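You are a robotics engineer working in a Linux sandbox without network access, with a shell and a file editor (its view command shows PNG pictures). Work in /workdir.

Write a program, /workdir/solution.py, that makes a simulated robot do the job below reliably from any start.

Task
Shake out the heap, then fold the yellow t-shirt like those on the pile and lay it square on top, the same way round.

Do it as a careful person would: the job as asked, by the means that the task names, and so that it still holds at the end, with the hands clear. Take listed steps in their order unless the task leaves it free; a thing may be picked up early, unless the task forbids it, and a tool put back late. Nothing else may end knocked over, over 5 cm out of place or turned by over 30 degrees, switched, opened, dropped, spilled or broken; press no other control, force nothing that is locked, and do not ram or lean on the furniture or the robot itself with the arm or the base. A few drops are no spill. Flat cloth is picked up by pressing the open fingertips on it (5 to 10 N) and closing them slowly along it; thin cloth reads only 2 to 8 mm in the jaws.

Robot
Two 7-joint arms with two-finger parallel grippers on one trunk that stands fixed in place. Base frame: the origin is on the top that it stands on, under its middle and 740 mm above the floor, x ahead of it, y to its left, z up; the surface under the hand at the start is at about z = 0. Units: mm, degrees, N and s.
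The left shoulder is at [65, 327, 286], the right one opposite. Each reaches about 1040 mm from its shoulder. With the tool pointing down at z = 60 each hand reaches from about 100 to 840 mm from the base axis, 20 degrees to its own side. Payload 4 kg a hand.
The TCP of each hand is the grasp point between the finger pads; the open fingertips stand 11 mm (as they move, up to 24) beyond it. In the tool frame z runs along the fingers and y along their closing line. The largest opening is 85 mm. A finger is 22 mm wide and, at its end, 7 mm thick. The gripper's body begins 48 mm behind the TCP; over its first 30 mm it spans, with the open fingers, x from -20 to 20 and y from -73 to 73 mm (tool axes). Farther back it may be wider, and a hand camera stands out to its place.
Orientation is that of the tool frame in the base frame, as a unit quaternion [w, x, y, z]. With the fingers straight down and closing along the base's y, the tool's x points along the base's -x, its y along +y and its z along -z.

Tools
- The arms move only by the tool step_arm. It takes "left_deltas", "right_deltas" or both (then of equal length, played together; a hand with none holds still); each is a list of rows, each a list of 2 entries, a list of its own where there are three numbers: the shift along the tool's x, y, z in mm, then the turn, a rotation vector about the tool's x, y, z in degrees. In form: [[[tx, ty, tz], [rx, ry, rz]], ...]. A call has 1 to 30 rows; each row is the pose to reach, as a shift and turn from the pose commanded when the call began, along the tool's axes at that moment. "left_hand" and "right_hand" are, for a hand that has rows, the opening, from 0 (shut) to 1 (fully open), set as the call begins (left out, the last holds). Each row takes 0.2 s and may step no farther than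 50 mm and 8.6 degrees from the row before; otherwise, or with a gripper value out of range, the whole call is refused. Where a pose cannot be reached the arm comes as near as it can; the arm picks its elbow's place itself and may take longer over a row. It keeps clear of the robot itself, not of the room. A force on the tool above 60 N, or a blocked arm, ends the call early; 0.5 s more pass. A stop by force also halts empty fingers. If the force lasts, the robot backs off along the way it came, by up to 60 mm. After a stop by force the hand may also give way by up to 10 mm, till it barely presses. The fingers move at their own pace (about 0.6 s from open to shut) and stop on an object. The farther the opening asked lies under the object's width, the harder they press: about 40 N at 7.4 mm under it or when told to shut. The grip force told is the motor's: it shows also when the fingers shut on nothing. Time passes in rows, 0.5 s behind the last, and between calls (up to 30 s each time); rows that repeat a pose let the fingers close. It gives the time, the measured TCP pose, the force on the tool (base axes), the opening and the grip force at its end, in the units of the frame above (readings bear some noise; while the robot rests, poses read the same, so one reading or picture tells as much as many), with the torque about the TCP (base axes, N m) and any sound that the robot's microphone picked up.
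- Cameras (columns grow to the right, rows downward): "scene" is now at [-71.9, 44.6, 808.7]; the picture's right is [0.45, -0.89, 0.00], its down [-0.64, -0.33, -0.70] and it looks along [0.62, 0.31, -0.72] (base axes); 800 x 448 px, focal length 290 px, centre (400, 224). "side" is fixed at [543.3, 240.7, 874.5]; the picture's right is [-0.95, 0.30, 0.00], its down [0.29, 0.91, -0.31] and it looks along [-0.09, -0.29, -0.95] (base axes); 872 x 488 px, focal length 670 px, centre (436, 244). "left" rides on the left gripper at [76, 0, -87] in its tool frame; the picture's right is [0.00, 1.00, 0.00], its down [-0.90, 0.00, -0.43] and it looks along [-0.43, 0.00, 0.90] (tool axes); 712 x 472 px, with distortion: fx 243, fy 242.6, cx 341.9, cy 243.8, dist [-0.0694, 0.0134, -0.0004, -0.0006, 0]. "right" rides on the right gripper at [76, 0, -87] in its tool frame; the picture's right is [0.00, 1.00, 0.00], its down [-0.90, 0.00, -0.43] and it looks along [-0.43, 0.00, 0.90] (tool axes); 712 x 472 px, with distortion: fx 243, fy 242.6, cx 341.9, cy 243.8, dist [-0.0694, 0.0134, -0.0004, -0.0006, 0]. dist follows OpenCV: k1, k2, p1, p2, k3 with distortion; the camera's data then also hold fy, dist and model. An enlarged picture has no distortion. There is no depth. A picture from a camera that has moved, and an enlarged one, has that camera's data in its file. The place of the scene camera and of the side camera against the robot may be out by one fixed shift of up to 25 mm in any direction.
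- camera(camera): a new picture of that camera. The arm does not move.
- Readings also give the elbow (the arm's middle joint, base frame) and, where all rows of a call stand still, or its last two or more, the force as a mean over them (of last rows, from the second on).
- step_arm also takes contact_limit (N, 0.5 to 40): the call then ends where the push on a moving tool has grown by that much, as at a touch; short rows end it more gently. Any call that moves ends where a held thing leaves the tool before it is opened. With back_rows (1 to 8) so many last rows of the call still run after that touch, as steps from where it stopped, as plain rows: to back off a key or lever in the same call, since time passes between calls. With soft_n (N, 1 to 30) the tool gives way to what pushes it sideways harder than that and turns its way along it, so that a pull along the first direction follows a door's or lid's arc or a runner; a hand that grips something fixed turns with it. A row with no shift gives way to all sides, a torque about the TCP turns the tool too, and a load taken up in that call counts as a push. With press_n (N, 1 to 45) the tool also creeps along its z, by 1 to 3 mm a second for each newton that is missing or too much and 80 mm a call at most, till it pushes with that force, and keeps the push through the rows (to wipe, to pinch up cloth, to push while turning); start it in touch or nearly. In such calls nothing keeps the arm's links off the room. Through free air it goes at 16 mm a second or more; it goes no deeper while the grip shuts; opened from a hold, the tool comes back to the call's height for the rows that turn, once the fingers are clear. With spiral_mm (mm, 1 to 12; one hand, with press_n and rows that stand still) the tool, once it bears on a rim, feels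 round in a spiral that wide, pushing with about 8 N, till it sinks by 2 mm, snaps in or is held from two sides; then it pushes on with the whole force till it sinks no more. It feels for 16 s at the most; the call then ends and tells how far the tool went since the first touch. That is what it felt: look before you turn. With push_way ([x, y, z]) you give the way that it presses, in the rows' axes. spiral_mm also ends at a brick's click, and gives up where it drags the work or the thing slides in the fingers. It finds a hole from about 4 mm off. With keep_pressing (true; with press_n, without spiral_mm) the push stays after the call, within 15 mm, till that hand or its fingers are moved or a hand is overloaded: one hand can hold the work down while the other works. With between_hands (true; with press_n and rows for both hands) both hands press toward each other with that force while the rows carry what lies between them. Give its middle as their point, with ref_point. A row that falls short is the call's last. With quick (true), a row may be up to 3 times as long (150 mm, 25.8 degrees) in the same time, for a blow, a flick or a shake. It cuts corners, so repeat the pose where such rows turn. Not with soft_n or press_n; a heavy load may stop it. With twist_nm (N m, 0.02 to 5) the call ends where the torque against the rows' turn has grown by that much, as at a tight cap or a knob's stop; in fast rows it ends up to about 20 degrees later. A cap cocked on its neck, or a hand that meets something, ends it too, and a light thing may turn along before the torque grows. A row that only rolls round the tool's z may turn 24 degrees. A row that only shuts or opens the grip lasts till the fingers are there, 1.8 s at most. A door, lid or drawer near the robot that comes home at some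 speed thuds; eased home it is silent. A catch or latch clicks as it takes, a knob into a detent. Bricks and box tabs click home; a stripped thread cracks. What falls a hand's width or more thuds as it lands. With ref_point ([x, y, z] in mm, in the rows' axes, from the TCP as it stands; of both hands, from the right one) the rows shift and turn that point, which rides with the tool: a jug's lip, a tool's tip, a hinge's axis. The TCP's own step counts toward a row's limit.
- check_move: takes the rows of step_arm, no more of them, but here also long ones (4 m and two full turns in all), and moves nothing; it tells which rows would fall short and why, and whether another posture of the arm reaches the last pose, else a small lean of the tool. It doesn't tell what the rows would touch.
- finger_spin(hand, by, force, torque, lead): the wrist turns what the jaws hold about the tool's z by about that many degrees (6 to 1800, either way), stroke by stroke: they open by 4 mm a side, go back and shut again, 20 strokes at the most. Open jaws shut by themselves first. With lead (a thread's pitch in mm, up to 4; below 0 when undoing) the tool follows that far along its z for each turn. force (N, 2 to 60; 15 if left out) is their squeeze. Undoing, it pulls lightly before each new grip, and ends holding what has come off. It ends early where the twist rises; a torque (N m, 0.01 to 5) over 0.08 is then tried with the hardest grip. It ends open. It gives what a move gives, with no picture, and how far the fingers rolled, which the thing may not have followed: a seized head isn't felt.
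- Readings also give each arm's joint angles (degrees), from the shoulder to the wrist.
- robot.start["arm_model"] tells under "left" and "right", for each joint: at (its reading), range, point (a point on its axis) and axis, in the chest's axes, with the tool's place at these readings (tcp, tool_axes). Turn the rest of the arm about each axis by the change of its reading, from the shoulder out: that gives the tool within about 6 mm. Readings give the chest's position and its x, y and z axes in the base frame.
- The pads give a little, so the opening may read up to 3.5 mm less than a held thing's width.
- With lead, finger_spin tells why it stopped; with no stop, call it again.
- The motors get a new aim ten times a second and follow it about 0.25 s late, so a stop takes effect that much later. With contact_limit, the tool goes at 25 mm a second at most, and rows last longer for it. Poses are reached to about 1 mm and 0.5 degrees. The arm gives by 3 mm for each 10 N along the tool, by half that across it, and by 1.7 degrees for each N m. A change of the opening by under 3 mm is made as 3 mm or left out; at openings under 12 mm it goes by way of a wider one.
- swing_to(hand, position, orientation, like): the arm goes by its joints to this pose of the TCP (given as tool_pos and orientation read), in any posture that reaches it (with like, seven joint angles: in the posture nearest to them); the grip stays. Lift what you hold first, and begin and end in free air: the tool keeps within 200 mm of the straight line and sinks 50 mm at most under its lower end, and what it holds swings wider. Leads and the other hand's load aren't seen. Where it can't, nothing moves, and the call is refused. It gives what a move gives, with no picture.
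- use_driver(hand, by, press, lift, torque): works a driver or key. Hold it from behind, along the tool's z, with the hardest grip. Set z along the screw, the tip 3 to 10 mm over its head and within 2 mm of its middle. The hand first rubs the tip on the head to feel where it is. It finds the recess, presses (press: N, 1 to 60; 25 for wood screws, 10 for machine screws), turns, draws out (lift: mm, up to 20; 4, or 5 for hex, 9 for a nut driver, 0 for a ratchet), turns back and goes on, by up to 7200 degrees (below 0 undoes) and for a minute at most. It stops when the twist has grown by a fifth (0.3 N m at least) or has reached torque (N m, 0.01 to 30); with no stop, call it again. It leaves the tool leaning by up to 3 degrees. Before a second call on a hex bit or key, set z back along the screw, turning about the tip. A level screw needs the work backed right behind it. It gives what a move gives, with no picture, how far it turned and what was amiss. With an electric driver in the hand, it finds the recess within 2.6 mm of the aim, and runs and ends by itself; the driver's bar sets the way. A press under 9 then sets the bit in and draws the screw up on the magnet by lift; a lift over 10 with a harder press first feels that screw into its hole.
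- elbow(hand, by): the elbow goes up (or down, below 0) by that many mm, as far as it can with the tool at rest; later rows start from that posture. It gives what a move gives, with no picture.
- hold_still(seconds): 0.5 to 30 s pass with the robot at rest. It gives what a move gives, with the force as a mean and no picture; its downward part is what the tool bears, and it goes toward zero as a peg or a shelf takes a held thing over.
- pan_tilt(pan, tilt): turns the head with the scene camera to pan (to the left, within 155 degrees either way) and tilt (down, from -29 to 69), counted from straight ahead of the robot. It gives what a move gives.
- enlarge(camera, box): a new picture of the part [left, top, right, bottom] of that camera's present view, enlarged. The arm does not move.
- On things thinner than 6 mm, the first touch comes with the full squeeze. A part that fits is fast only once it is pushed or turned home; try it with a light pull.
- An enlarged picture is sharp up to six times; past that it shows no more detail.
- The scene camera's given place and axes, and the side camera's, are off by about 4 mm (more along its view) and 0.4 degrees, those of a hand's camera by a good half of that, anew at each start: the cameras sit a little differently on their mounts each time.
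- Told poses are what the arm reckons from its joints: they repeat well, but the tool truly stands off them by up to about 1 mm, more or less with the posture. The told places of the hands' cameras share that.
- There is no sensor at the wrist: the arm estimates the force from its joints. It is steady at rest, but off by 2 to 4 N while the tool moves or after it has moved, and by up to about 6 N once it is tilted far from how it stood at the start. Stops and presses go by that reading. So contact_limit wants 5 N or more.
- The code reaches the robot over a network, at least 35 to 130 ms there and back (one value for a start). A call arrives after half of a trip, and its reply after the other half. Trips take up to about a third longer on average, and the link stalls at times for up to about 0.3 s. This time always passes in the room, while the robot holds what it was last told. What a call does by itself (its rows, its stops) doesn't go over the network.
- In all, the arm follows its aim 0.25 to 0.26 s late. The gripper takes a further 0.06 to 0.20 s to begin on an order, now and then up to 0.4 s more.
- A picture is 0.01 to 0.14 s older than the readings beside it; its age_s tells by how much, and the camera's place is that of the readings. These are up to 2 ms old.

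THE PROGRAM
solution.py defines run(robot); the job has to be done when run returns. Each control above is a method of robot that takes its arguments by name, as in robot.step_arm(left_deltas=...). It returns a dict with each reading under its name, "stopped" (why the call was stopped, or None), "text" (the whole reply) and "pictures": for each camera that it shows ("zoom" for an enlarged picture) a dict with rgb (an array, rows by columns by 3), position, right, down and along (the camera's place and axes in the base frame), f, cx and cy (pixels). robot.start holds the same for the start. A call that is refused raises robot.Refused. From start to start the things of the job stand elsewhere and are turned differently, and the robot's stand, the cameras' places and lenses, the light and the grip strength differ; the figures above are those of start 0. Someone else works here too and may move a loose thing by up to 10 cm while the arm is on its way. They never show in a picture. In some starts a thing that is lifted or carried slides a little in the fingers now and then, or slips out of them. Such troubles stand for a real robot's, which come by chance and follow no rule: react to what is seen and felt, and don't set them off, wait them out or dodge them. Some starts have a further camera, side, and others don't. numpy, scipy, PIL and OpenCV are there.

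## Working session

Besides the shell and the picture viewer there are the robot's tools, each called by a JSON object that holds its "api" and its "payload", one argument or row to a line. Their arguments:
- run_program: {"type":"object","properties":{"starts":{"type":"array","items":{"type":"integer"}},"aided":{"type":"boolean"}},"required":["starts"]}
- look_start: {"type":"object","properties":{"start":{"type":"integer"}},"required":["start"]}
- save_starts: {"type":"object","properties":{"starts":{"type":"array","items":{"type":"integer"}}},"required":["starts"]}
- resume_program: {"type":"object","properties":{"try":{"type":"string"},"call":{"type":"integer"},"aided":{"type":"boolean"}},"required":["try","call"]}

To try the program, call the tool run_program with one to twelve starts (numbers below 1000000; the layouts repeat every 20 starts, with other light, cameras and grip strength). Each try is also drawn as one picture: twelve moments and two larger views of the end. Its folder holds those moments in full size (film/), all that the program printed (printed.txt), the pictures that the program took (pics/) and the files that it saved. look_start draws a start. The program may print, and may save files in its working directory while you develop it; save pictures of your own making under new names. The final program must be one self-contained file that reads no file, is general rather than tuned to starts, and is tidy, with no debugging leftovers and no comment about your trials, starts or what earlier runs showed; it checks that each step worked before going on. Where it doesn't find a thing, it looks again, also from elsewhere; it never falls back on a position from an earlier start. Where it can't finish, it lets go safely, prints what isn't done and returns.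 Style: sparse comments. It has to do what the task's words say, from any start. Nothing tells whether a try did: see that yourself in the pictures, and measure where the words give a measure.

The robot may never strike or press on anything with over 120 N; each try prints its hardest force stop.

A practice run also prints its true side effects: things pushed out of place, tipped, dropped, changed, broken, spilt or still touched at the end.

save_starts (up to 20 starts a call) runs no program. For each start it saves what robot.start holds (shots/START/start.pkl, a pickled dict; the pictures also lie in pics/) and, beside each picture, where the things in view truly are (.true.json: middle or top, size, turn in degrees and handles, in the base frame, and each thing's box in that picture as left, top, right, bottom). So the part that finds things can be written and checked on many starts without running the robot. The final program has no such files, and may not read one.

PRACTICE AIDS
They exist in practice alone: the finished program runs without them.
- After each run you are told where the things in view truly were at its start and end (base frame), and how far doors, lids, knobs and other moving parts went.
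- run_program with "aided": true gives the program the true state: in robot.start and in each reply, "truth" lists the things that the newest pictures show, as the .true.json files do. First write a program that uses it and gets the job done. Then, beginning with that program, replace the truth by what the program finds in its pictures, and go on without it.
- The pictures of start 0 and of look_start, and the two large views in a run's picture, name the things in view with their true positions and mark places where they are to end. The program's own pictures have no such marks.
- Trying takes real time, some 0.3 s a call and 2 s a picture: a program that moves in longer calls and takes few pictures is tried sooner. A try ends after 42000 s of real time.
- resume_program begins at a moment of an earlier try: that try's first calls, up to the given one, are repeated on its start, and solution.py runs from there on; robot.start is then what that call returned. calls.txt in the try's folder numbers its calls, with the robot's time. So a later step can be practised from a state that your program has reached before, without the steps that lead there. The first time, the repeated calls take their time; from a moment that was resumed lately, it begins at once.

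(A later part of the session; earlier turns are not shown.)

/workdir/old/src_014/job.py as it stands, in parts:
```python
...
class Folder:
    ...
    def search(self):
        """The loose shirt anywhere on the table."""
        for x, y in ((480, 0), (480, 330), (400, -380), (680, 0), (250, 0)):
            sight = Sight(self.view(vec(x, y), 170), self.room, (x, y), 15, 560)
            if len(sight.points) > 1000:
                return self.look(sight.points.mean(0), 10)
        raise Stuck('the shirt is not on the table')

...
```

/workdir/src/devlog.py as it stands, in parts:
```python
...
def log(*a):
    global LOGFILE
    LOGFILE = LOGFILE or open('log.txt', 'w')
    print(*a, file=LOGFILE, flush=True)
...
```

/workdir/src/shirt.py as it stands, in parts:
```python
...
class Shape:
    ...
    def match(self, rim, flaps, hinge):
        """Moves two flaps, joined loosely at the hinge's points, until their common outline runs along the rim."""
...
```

View /tmp/s.png

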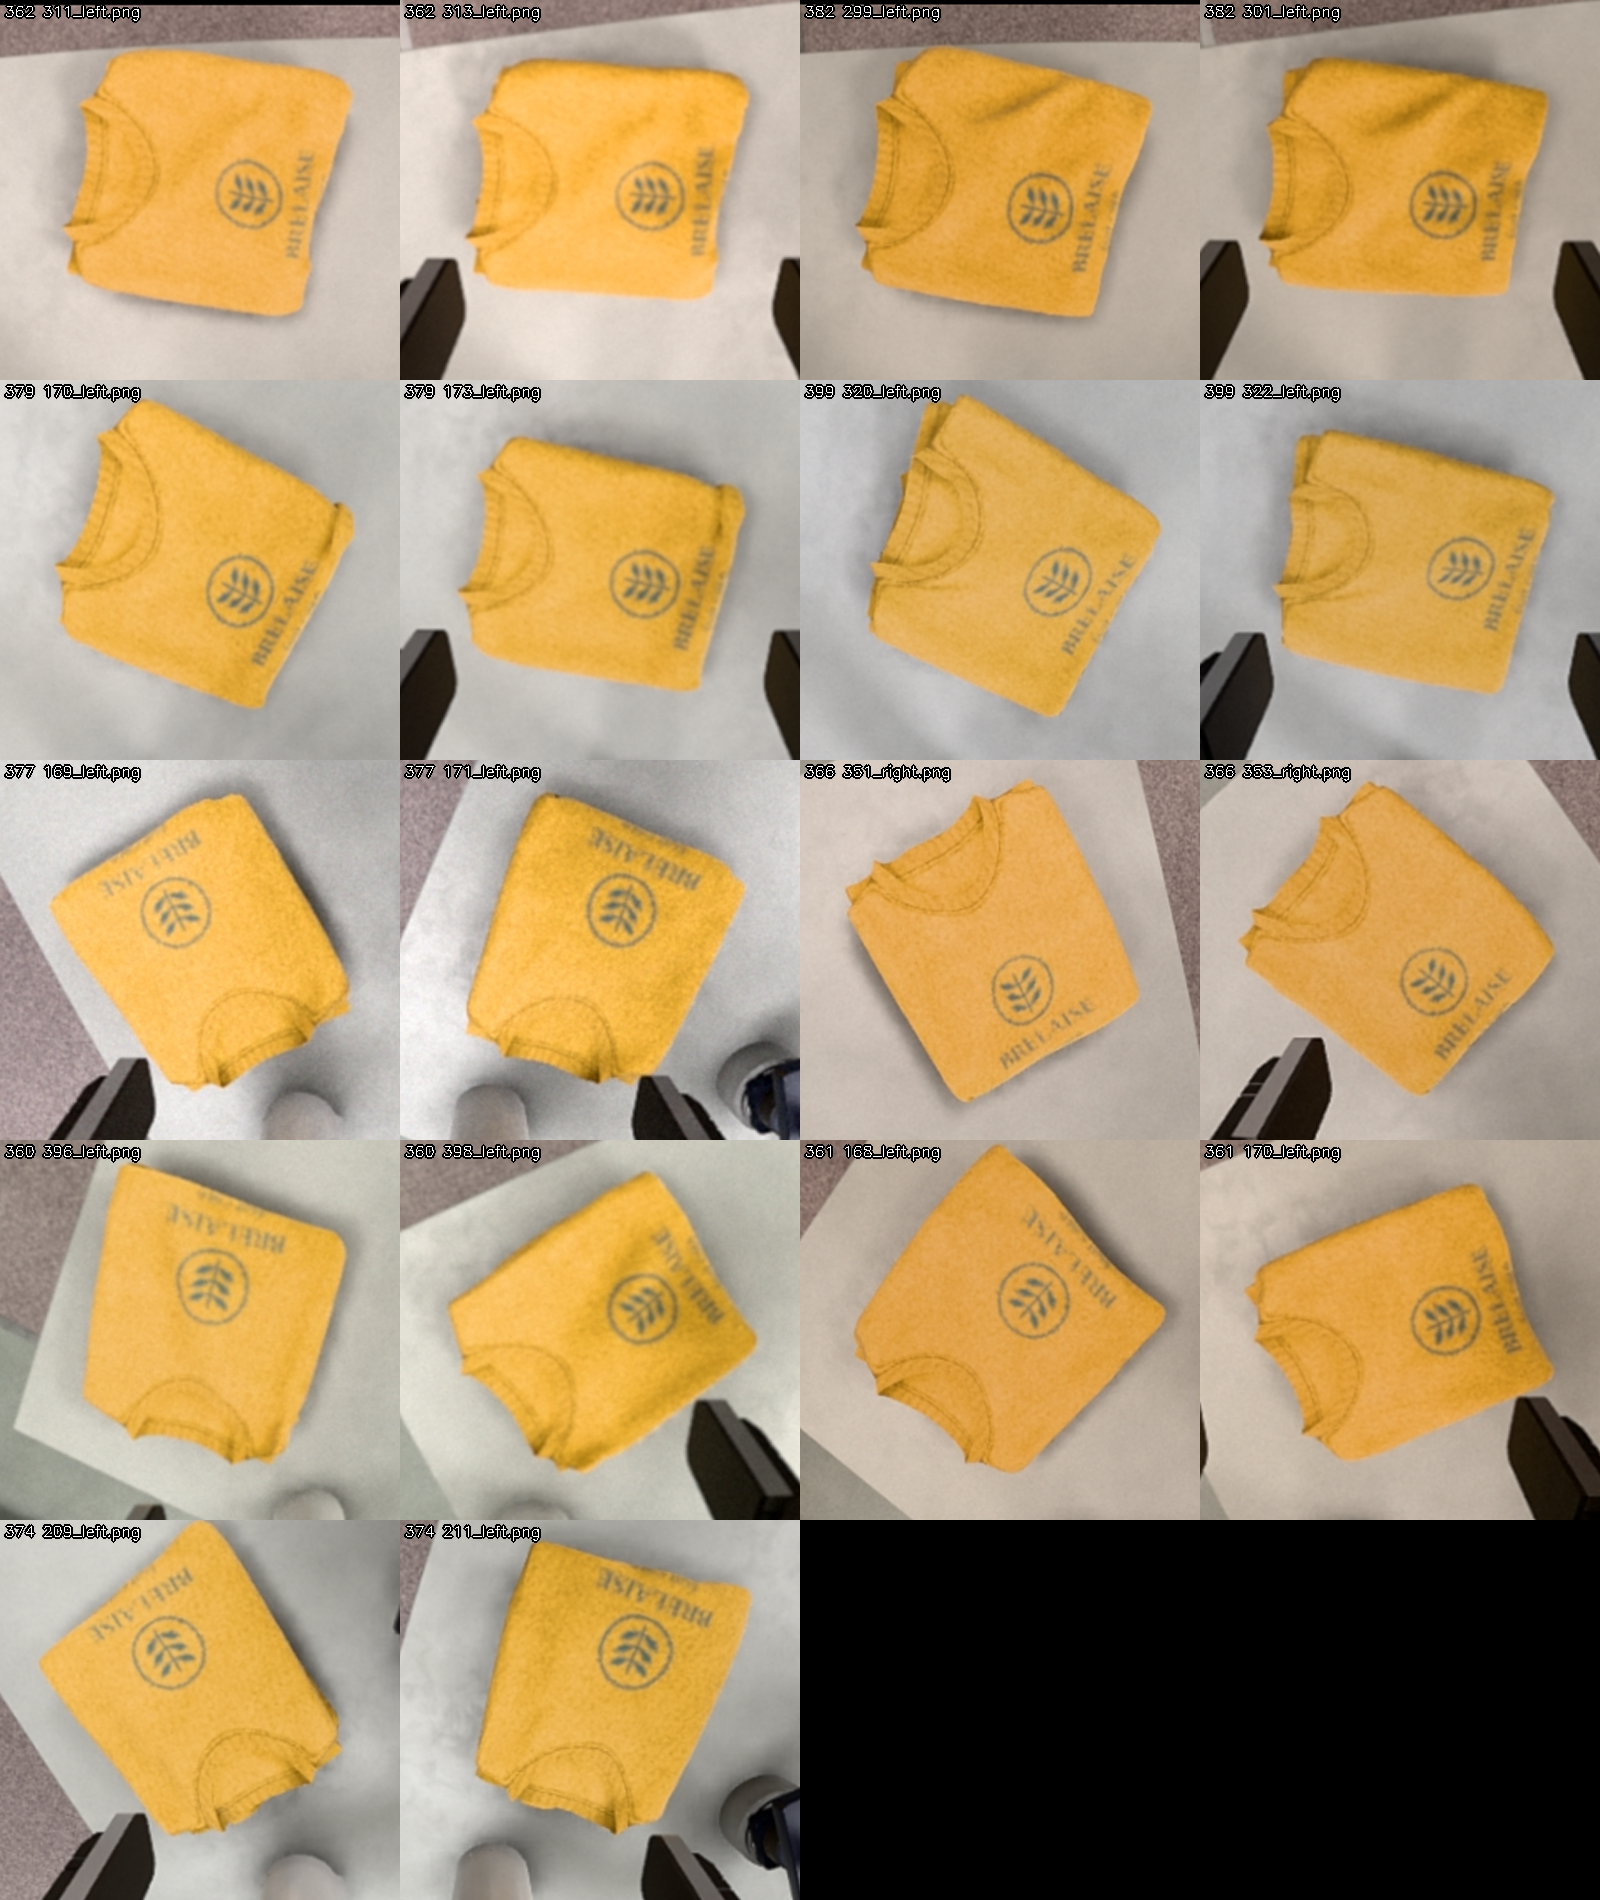

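```bash
cd /workdir && sed -n 1,30p tools/looks.py; python tools/looks.py /tmp/s.png r=1.6 h=360 cols=4 022_start364 2>&1 | tail -3; awk '/^  #/{ if (match($0,/t=[0-9.]+/)) t=substr($0,RSTART+2,RLENGTH-2)} t>388 && t<530 {print}' runs/022_start370/log.txt | cut -c1-200 | head -70
```

```text
"looks.py out [r= h= cols=] start...: top view of every look after a lay"
import sys,glob,re,numpy as np,cv2; sys.path[:0]=['/workdir','/workdir/tools']
import solution as S; from tops import pic,top; from sheet import sheet
def index(run):
    L=open(f'/workdir/runs/{run}/log.txt').read().split('\n')
    P=sorted(f.split('/')[-1][:3] for f in glob.glob(f'/workdir/runs/{run}/pics/*.png') if '/000_' not in f)
    cams=[i for i,l in enumerate(L) if re.match(r'  #\d+ (camera|enlarge)',l)]
    return L,dict(zip(cams,P))
if __name__=='__main__':
    o=dict(r=1.9,h=400,cols=4,key='look/view'); ims=[]; lab=[]
    for a in sys.argv[2:]:
        if '=' in a: k,v=a.split('='); o[k]=v; continue
        L,P=index(a); n=0
        for i,l in enumerate(L):
            if o['key'] in l:
                ns=[]; j=i+1
                while j<len(L) and (j in P or 'TRUE' in L[j]):
                    if j in P: ns.append(P[j])
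                    j+=1
                m=next(filter(None,(re.search(r'sight \d+ \[\s*(\S+)\s+(\S+)\]',x) for x in L[j:j+8])),None)
                if not m or not ns or 'not where' in ' '.join(L[j:j+2]): continue
                ims.append(top([pic(a,n) for n in ns],[float(m[1]),float(m[2])],float(o['h']),float(o['r']),4)); lab.append(a[9:]+' '+l.split()[1]+' '+','.join(ns))
    cv2.imwrite(sys.argv[1],sheet(ims,int(o['cols']),ims[0].shape[1],lab))
  #16 t=41.0 work/take_heap 5 L[432. 503. 354.] F[-0. -1.  0.] w0.0 q[-11.  14.  19.  83.  -4.  85.   5.] R[654. 162. 194.] F[ 0.  0. -1.] w85.1 q[ 37.  62. -14.  28.  13.  74.  -3.]  
  #17 t=42.2 work/take_heap 3 R[654. 164.  87.] F[1. 0. 3.] w60.4 q[ 37.  70. -13.  29.  13.  69.  -4.]  
  #18 t=43.5 work/take_heap 1 R[652. 164.  84.] F[ 1.  2. -0.] w20.7 q[ 37.  71. -13.  27.  13.  71.  -3.]  
  #19 t=44.2 work/take_heap 1 R[652. 164. 124.] F[ 0.  2. -2.] w6.8 q[ 37.  67. -13.  28.  13.  72.  -3.]  
plan tail right right 0.0 [ 230. -370.] 85
  #20 t=48.7 shake_out/take_tail 15 L[431. 504. 354.] F[-0. -1. -1.] w85.1 q[-11.  13.  19.  83.  -4.  84.   5.] R[ 229. -369.  414.] F[0. 1. 0.] w6.8 q[ -0. -20.   8. 102.   2.  97.   3.]  
  #21 camera side
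  #22 t=52.2 shake_out/take_tail 14 R[277. 147. 132.] F[-0.  0.  0.] w6.8 q[ 48.  43. -31.  84.  24.  60. -89.]  
  #23 camera side
  #228 t=389.5 look/view 10 L[392.  92. 423.] F[ 0.  0. -1.] w85.1 q[59.  4. 26. 83. -2. 82.  2.] R[ 386. -216.  424.] F[-1.  1.  0.] w85.1 q[26. -5.  6. 91.  1. 82. -1.]  
  #229 camera left
  #230 camera right
   sight 11 [438. -70.]
   ink 2403
shirt fit 0.77 [-200.  387.] [-135.   19.] up True
   pairs
  #231 t=391.9 take_anew/take_middle 6 L[430. 504. 354.] F[-1. -1.  0.] w85.1 q[ 16.  18.  58.  84. -16.  87.  17.]  
  #232 t=393.5 take_middle/pinch 4 R[379.  16. 223.] F[-1.  1.  0.] w46.4 q[42. 27. -8. 88.  4. 66. 19.]  
  #233 t=395.1 take_middle/pinch 5 R[380.  15.  39.] F[-1.  1.  0.] w46.4 q[ 43.  42.  -6. 101.   7.  37.  16.]  
  #234 t=396.1 take_middle/pinch 2 R[378.  16.  34.] F[-1.  2.  0.] w46.4 q[ 43.  43.  -6. 101.   8.  36.  16.]  
  #235 t=397.1 take_middle/pinch 2 R[378.  15.  28.] F[1. 1. 1.] w46.4 q[ 43.  43.  -6. 102.   8.  36.  16.]  
  #236 t=398.7 take_middle/pinch 3 R[378.  15.  26.] F[0. 1. 1.] w0.0 q[ 43.  44.  -6. 102.   8.  35.  16.]  
  #237 t=399.7 take_middle/pinch 1 R[378.  15.  32.] F[ 0.  1. -0.] w0.0 q[ 43.  43.  -6. 101.   8.  36.  16.]  
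  #238 t=400.6 take_middle/pinch 2 R[379.  15.  83.] F[ 0.  2. -0.] w0.0 q[42. 38. -8. 99.  7. 44. 18.]  
  #239 t=401.9 take_middle/pinch 1 R[375.   9. 122.] F[-1.  1.  2.] w45.6 q[41. 33. -8. 99.  6. 49. 17.]  
  #240 t=403.2 take_middle/pinch 3 R[376.   8.  39.] F[-0.  2.  1.] w45.6 q[ 42.  42.  -7. 102.   8.  36.  16.]  
  #241 t=404.2 take_middle/pinch 2 R[376.   8.  36.] F[0. 2. 1.] w45.6 q[ 42.  42.  -7. 102.   8.  36.  16.]  
  #242 t=405.2 take_middle/pinch 2 R[375.   8.  32.] F[0. 2. 1.] w45.6 q[ 42.  42.  -7. 103.   8.  35.  16.]  
  #243 t=406.2 take_middle/pinch 2 R[376.   8.  27.] F[0. 2. 1.] w45.6 q[ 42.  43.  -7. 103.   8.  35.  16.]  
  #244 t=407.8 take_middle/pinch 3 R[376.   8.  26.] F[-0.  1.  3.] w0.0 q[ 42.  43.  -7. 103.   8.  35.  16.]  
  #245 t=408.6 take_middle/pinch 1 R[376.   8.  31.] F[-0.  1. -0.] w0.0 q[ 42.  42.  -7. 103.   8.  35.  16.]  
  #246 t=409.6 take_middle/pinch 2 R[376.   8.  82.] F[ 0.  2. -1.] w0.0 q[ 41.  37.  -8. 101.   7.  42.  17.]  
  #247 t=410.9 take_middle/pinch 1 R[373.  -0. 123.] F[-1.  1.  1.] w46.4 q[ 40.  32.  -9. 100.   7.  48.  18.]  
  #248 t=412.2 take_middle/pinch 3 R[373.   1.  38.] F[-1.  2.  1.] w46.4 q[ 41.  41.  -8. 104.   9.  35.  16.]  
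  #249 t=413.2 take_middle/pinch 2 R[373.   0.  33.] F[0. 2. 1.] w46.4 q[ 41.  42.  -8. 104.   9.  35.  16.]  
  #250 t=414.1 take_middle/pinch 2 R[373.   1.  30.] F[0. 2. 0.] w46.4 q[ 42.  42.  -7. 104.   9.  34.  16.]  
  #251 t=415.8 take_middle/pinch 3 R[374.   0.  30.] F[-0.  1.  0.] w0.0 q[ 41.  42.  -8. 104.   9.  34.  16.]  
  #252 t=416.6 take_middle/pinch 1 R[373.   0.  36.] F[-0.  1. -1.] w0.0 q[ 41.  41.  -8. 104.   9.  35.  16.]  
  #253 t=417.6 take_middle/pinch 2 R[373.  -0.  87.] F[ 0.  2. -2.] w0.0 q[ 40.  36.  -9. 102.   8.  42.  17.]  
LOST the cloth could not be pinched
  #254 t=419.0 work/recover 4 L[432. 503. 354.] F[-0. -1. -0.] w85.1 q[ 17.  18.  58.  84. -15.  86.  16.] R[373.   0. 304.] F[-1.  2.  0.] w0.0 q[ 38.  21. -12.  82.   4.  78.  20.]  
  #255 t=419.7 work/recover 1 L[432. 503. 354.] F[-2. -1. -1.] w85.1 q[ 16.  18.  58.  84. -15.  86.  17.]  
  #256 t=421.0 settle/raise_elbow elbow L[432. 503. 354.] F[ 0.  0. -2.] w85.1 q[ 10.  16.  48.  84. -12.  86.  13.]  NOTE ['left hand out of reach, approached as far as the arm can: row 1']
  #257 t=423.8 recover/settle swing_to L[431. 503. 354.] F[-1. -0.  0.] w85.1 q[-24.  13.   1.  82.  -0.  84.   0.]  
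  #258 t=426.0 work/recover 8 R[ 430. -505.  354.] F[ 1.  1. -0.] w0.0 q[-8. 14. 23. 83. -6. 85.  6.]  
  #259 t=426.9 settle/raise_elbow elbow R[ 431. -503.  354.] F[0. 1. 1.] w0.0 q[-8. 13. 23. 83. -5. 84.  6.]  NOTE ['right hand out of reach, approached as far as the arm can: row 1']
  #260 t=429.2 take_anywhere/view 5 L[428. 190. 422.] F[-0.  0. -0.] w85.1 q[  1.   3. -20.  84.   1.  81.  -1.] R[ 429. -191.  423.] F[0. 2. 0.] w85.1 q[19.  2. -1. 84.  0. 82.  0.]  
  #261 camera left
  #262 camera right
  #263 t=431.5 look/view 2 L[331. 154. 424.] F[ 0.  1. -1.] w85.1 q[  4.  -8. -23.  93.  -4.  82.   5.] R[ 330. -166.  423.] F[1. 2. 1.] w85.1 q[27. -9. -3. 94. -1. 82.  1.]  
  #264 camera left
  #265 camera right
   sight 12 [378.  -7.]
  #266 t=433.6 take_anywhere/take_middle 6 L[433. 506. 352.] F[ 1.  1. -1.] w85.1 q[-20.  14.   7.  82.  -2.  85.   2.]  
  #267 t=435.9 take_middle/pinch 5 R[339.  -7. 226.] F[-0.  1.  0.] w46.4 q[ 44.  21.  -7.  97.   3.  63. -52.]  
  #268 t=437.5 take_middle/pinch 5 R[338.  -6.  39.] F[-0.  2.  0.] w46.4 q[ 46.  39.  -5. 110.   6.  32. -55.]  
  #269 t=438.5 take_middle/pinch 2 R[338.  -8.  33.] F[0. 2. 0.] w46.4 q[ 46.  39.  -5. 110.   6.  31. -54.]  
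  #270 t=439.4 take_middle/pinch 2 R[338.  -7.  28.] F[0. 2. 1.] w46.4 q[ 46.  40.  -4. 110.   6.  30. -55.]  
  #271 t=441.1 take_middle/pinch 3 R[339.  -6.  27.] F[0. 2. 0.] w0.0 q[ 46.  40.  -5. 110.   6.  30. -54.]  
  #272 t=442.7 take_middle/pinch 1 R[337.  -7.  31.] F[1. 1. 0.] w0.0 q[ 46.  40.  -5. 110.   6.  31. -55.]  
  #273 t=443.8 take_middle/pinch 2 R[338.  -7.  83.] F[1. 2. 0.] w0.0 q[ 45.  33.  -6. 108.   5.  39. -54.]  
  #274 t=445.1 take_middle/pinch 1 R[346.  -7. 122.] F[-0.  2.  1.] w46.4 q[ 44.  30.  -6. 105.   4.  46. -52.]  
  #275 t=446.4 take_middle/pinch 3 R[345.  -6.  39.] F[-0.  1.  0.] w46.4 q[ 45.  39.  -5. 109.   5.  32. -53.]  
  #276 t=447.4 take_middle/pinch 2 R[346.  -7.  34.] F[-0.  1.  1.] w46.4 q[ 45.  40.  -4. 109.   5.  32. -53.]  
  #277 t=448.3 take_middle/pinch 2 R[346.  -7.  30.] F[-1.  0.  0.] w46.4 q[ 45.  40.  -4. 109.   6.  31. -53.]  
  #278 t=449.6 take_middle/pinch 3 R[346.  -7.  28.] F[-0.  1. -0.] w0.0 q[ 45.  40.  -4. 109.   5.  31. -53.]  
  #279 t=450.4 take_middle/pinch 1 R[346.  -6.  34.] F[-0.  1. -0.] w0.0 q[ 45.  40.  -4. 109.   5.  32. -53.]  
  #280 t=451.3 take_middle/pinch 2 R[347.  -7.  85.] F[0. 2. 1.] w0.0 q[ 45.  34.  -5. 107.   4.  40. -52.]  
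  #281 t=452.6 take_middle/pinch 1 R[353.  -7. 123.] F[-0.  1.  2.] w46.4 q[ 44.  30.  -6. 104.   4.  46. -51.]  
  #282 t=453.8 take_middle/pinch 3 R[354.  -7.  39.] F[0. 2. 1.] w46.4 q[ 44.  40.  -4. 108.   5.  33. -51.]  
```

View /tmp/s.png

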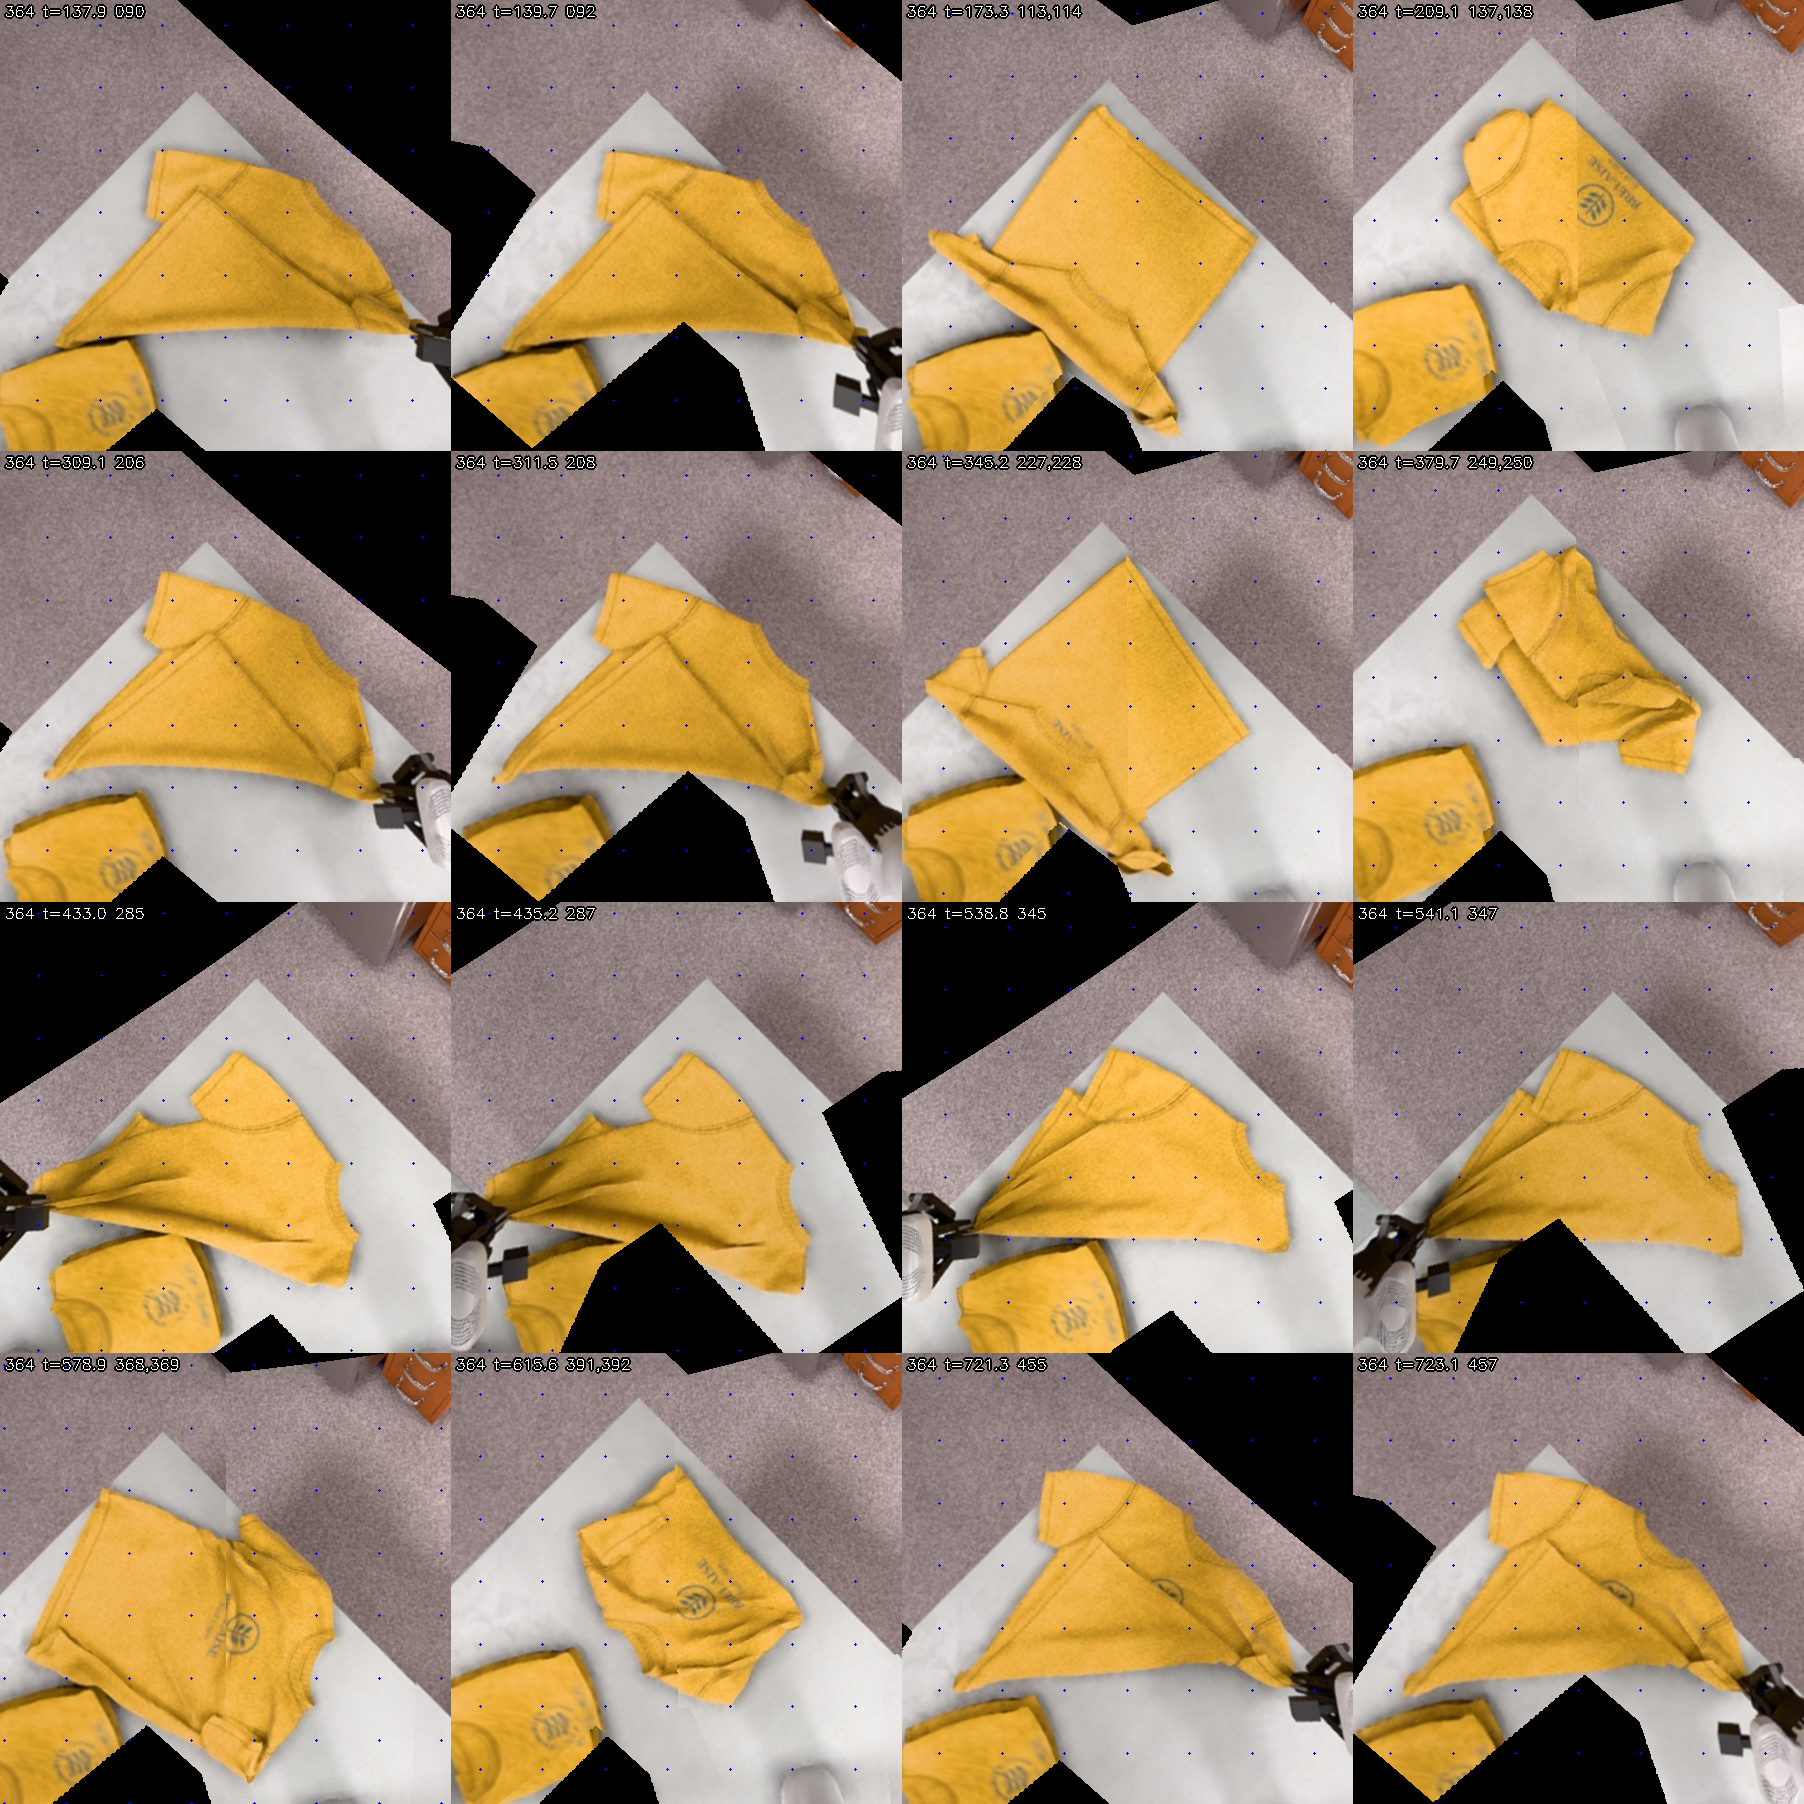

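```bash
cd /workdir && cat > tools/pinches.py <<'E'
import re,glob,collections,numpy as np
rows=[]
for f in sorted(glob.glob('runs/02[0-2]*/log.txt')+glob.glob('runs/019*/log.txt')):
    L=[l for l in open(f) if l.startswith('  #')]
    for i,l in enumerate(L):
        m=re.match(r'  #(\d+) t=(\S+) (\w+)/pinch 3 ',l)
        if not m or i+1>=len(L) or not re.search(r'/pinch 1 ',L[i+1]) or not re.search(r'/pinch 2 ',L[i-1]): continue
        P=lambda s:{h:(float(p.split()[2]),float(F.split()[2]),float(w)) for h,p,F,w in re.findall(r' ([LR])\[([^\]]*)\] F\[([^\]]*)\] w(\S+)',s)}
        a,b,c=P(L[i-1]),P(l),P(L[i+1])
        n=1
        while re.search(r'/pinch 2 ',L[i-1-n]) and all(abs(P(L[i-1-n]).get(h,(99,))[0]-a[h][0])<20 for h in a): n+=1
        for h in b: rows.append((m[3],f[5:17],m[1],n,a[h][0],a[h][1],b[h][0],b[h][1],c[h][2]))
for k in sorted({r[0] for r in rows}):
    R=[r for r in rows if r[0]==k]; ok=np.array([r[-1]>1 for r in R]); z=np.array([r[4] for r in R]); F=np.array([r[5] for r in R])
    print(k,len(R),'ok',ok.sum(),'z ok',np.percentile(z[ok],[5,50,90,99]),'F',np.percentile(F[ok],[5,50,95]),'calls',collections.Counter(r[3] for r in R))
    for r in R:
        if r[-1]<=1 or k in('take_middle','take_anywhere'): print('    ',r[1:])
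E
python tools/pinches.py
```

```text
stack 114 ok 114 z ok [27.   28.   71.7  73.87] F [2. 4. 6.] calls Counter({1: 84, 2: 20, 3: 10})
take_anywhere 6 ok 6 z ok [72.25 73.   73.   73.  ] F [3.25 4.   4.75] calls Counter({2: 4, 1: 1, 3: 1})
     ('022_start360', '152', 2, 73.0, 4.0, 73.0, 8.0, 2.4)
     ('022_start366', '153', 2, 73.0, 4.0, 73.0, 7.0, 3.2)
     ('022_start370', '153', 2, 73.0, 4.0, 74.0, 7.0, 3.6)
     ('022_start372', '152', 2, 73.0, 3.0, 74.0, 11.0, 3.2)
     ('022_start382', '135', 1, 72.0, 4.0, 74.0, 7.0, 4.1)
     ('022_start399', '152', 3, 73.0, 5.0, 74.0, 4.0, 4.4)
take_corner 22 ok 19 z ok [24.   26.   27.   31.92] F [0. 2. 5.] calls Counter({1: 17, 2: 5})
     ('020_start304', '81', 2, 61.0, 3.0, 60.0, 1.0, 0.0)
     ('020_start304', '88', 2, 55.0, 4.0, 52.0, 0.0, 0.0)
     ('020_start304', '95', 2, 51.0, 5.0, 49.0, -0.0, 0.0)
take_middle 28 ok 18 z ok [26.  28.  30.3 31. ] F [-0.15  1.5   5.15] calls Counter({2: 20, 3: 7, 4: 1})
     ('019_start276', '179', 2, 28.0, 0.0, 27.0, 8.0, 3.1)
     ('020_start302', '81', 2, 30.0, 5.0, 32.0, 10.0, 3.6)
     ('020_start304', '113', 2, 29.0, 2.0, 28.0, 6.0, 5.6)
     ('020_start319', '206', 2, 30.0, 1.0, 29.0, 5.0, 4.1)
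     ('021_start322', '81', 2, 29.0, 6.0, 31.0, 8.0, 6.8)
     ('021_start322', '257', 2, 26.0, -0.0, 26.0, 7.0, 4.0)
     ('021_start322', '344', 2, 26.0, 0.0, 26.0, 6.0, 3.6)
     ('021_start337', '149', 4, 31.0, 2.0, 29.0, 5.0, 4.1)
     ('021_start337', '292', 3, 28.0, 4.0, 29.0, 11.0, 7.1)
     ('021_start339', '80', 2, 28.0, 2.0, 29.0, 8.0, 7.1)
     ('021_start339', '143', 3, 31.0, 5.0, 32.0, 7.0, 2.4)
     ('021_start339', '204', 2, 26.0, 0.0, 28.0, 8.0, 8.2)
     ('021_start342', '102', 3, 30.0, 5.0, 32.0, 7.0, 2.4)
     ('021_start359', '267', 2, 26.0, 0.0, 28.0, 8.0, 4.3)
     ('022_start362', '98', 2, 27.0, -1.0, 28.0, 8.0, 2.5)
     ('022_start364', '121', 2, 26.0, 2.0, 28.0, 9.0, 4.8)
     ('022_start364', '356', 3, 29.0, 0.0, 29.0, 10.0, 6.4)
     ('022_start370', '236', 2, 28.0, 1.0, 26.0, 1.0, 0.0)
     ('022_start370', '244', 3, 27.0, 1.0, 26.0, 3.0, 0.0)
     ('022_start370', '251', 2, 30.0, 0.0, 30.0, 0.0, 0.0)
     ('022_start370', '271', 2, 28.0, 1.0, 27.0, 0.0, 0.0)
     ('022_start370', '278', 2, 30.0, 0.0, 28.0, -0.0, 0.0)
     ('022_start370', '286', 3, 28.0, 1.0, 26.0, 2.0, 0.0)
     ('022_start370', '304', 2, 28.0, 1.0, 26.0, 1.0, 0.0)
     ('022_start370', '311', 2, 28.0, 0.0, 26.0, 3.0, 0.0)
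     ('022_start370', '318', 2, 29.0, 1.0, 29.0, -0.0, 0.0)
     ('022_start370', '335', 2, 29.0, 1.0, 28.0, 1.0, 0.0)
     ('022_start370', '343', 3, 27.0, 1.0, 26.0, 3.0, 2.1)
take_pair 207 ok 206 z ok [25. 25. 26. 28.] F [-1.  4.  7.] calls Counter({1: 207})
     ('019_start276', '131', 1, 26.0, 4.0, 27.0, 9.0, 0.0)
take_tail 251 ok 251 z ok [24. 25. 28. 28.] F [0. 1. 4.] calls Counter({1: 251})
```

```bash
cd /workdir && python tools/looks.py /tmp/s.png r=1.7 h=360 cols=4 022_start372 2>&1 | tail -3
```

```text
(no output)
```

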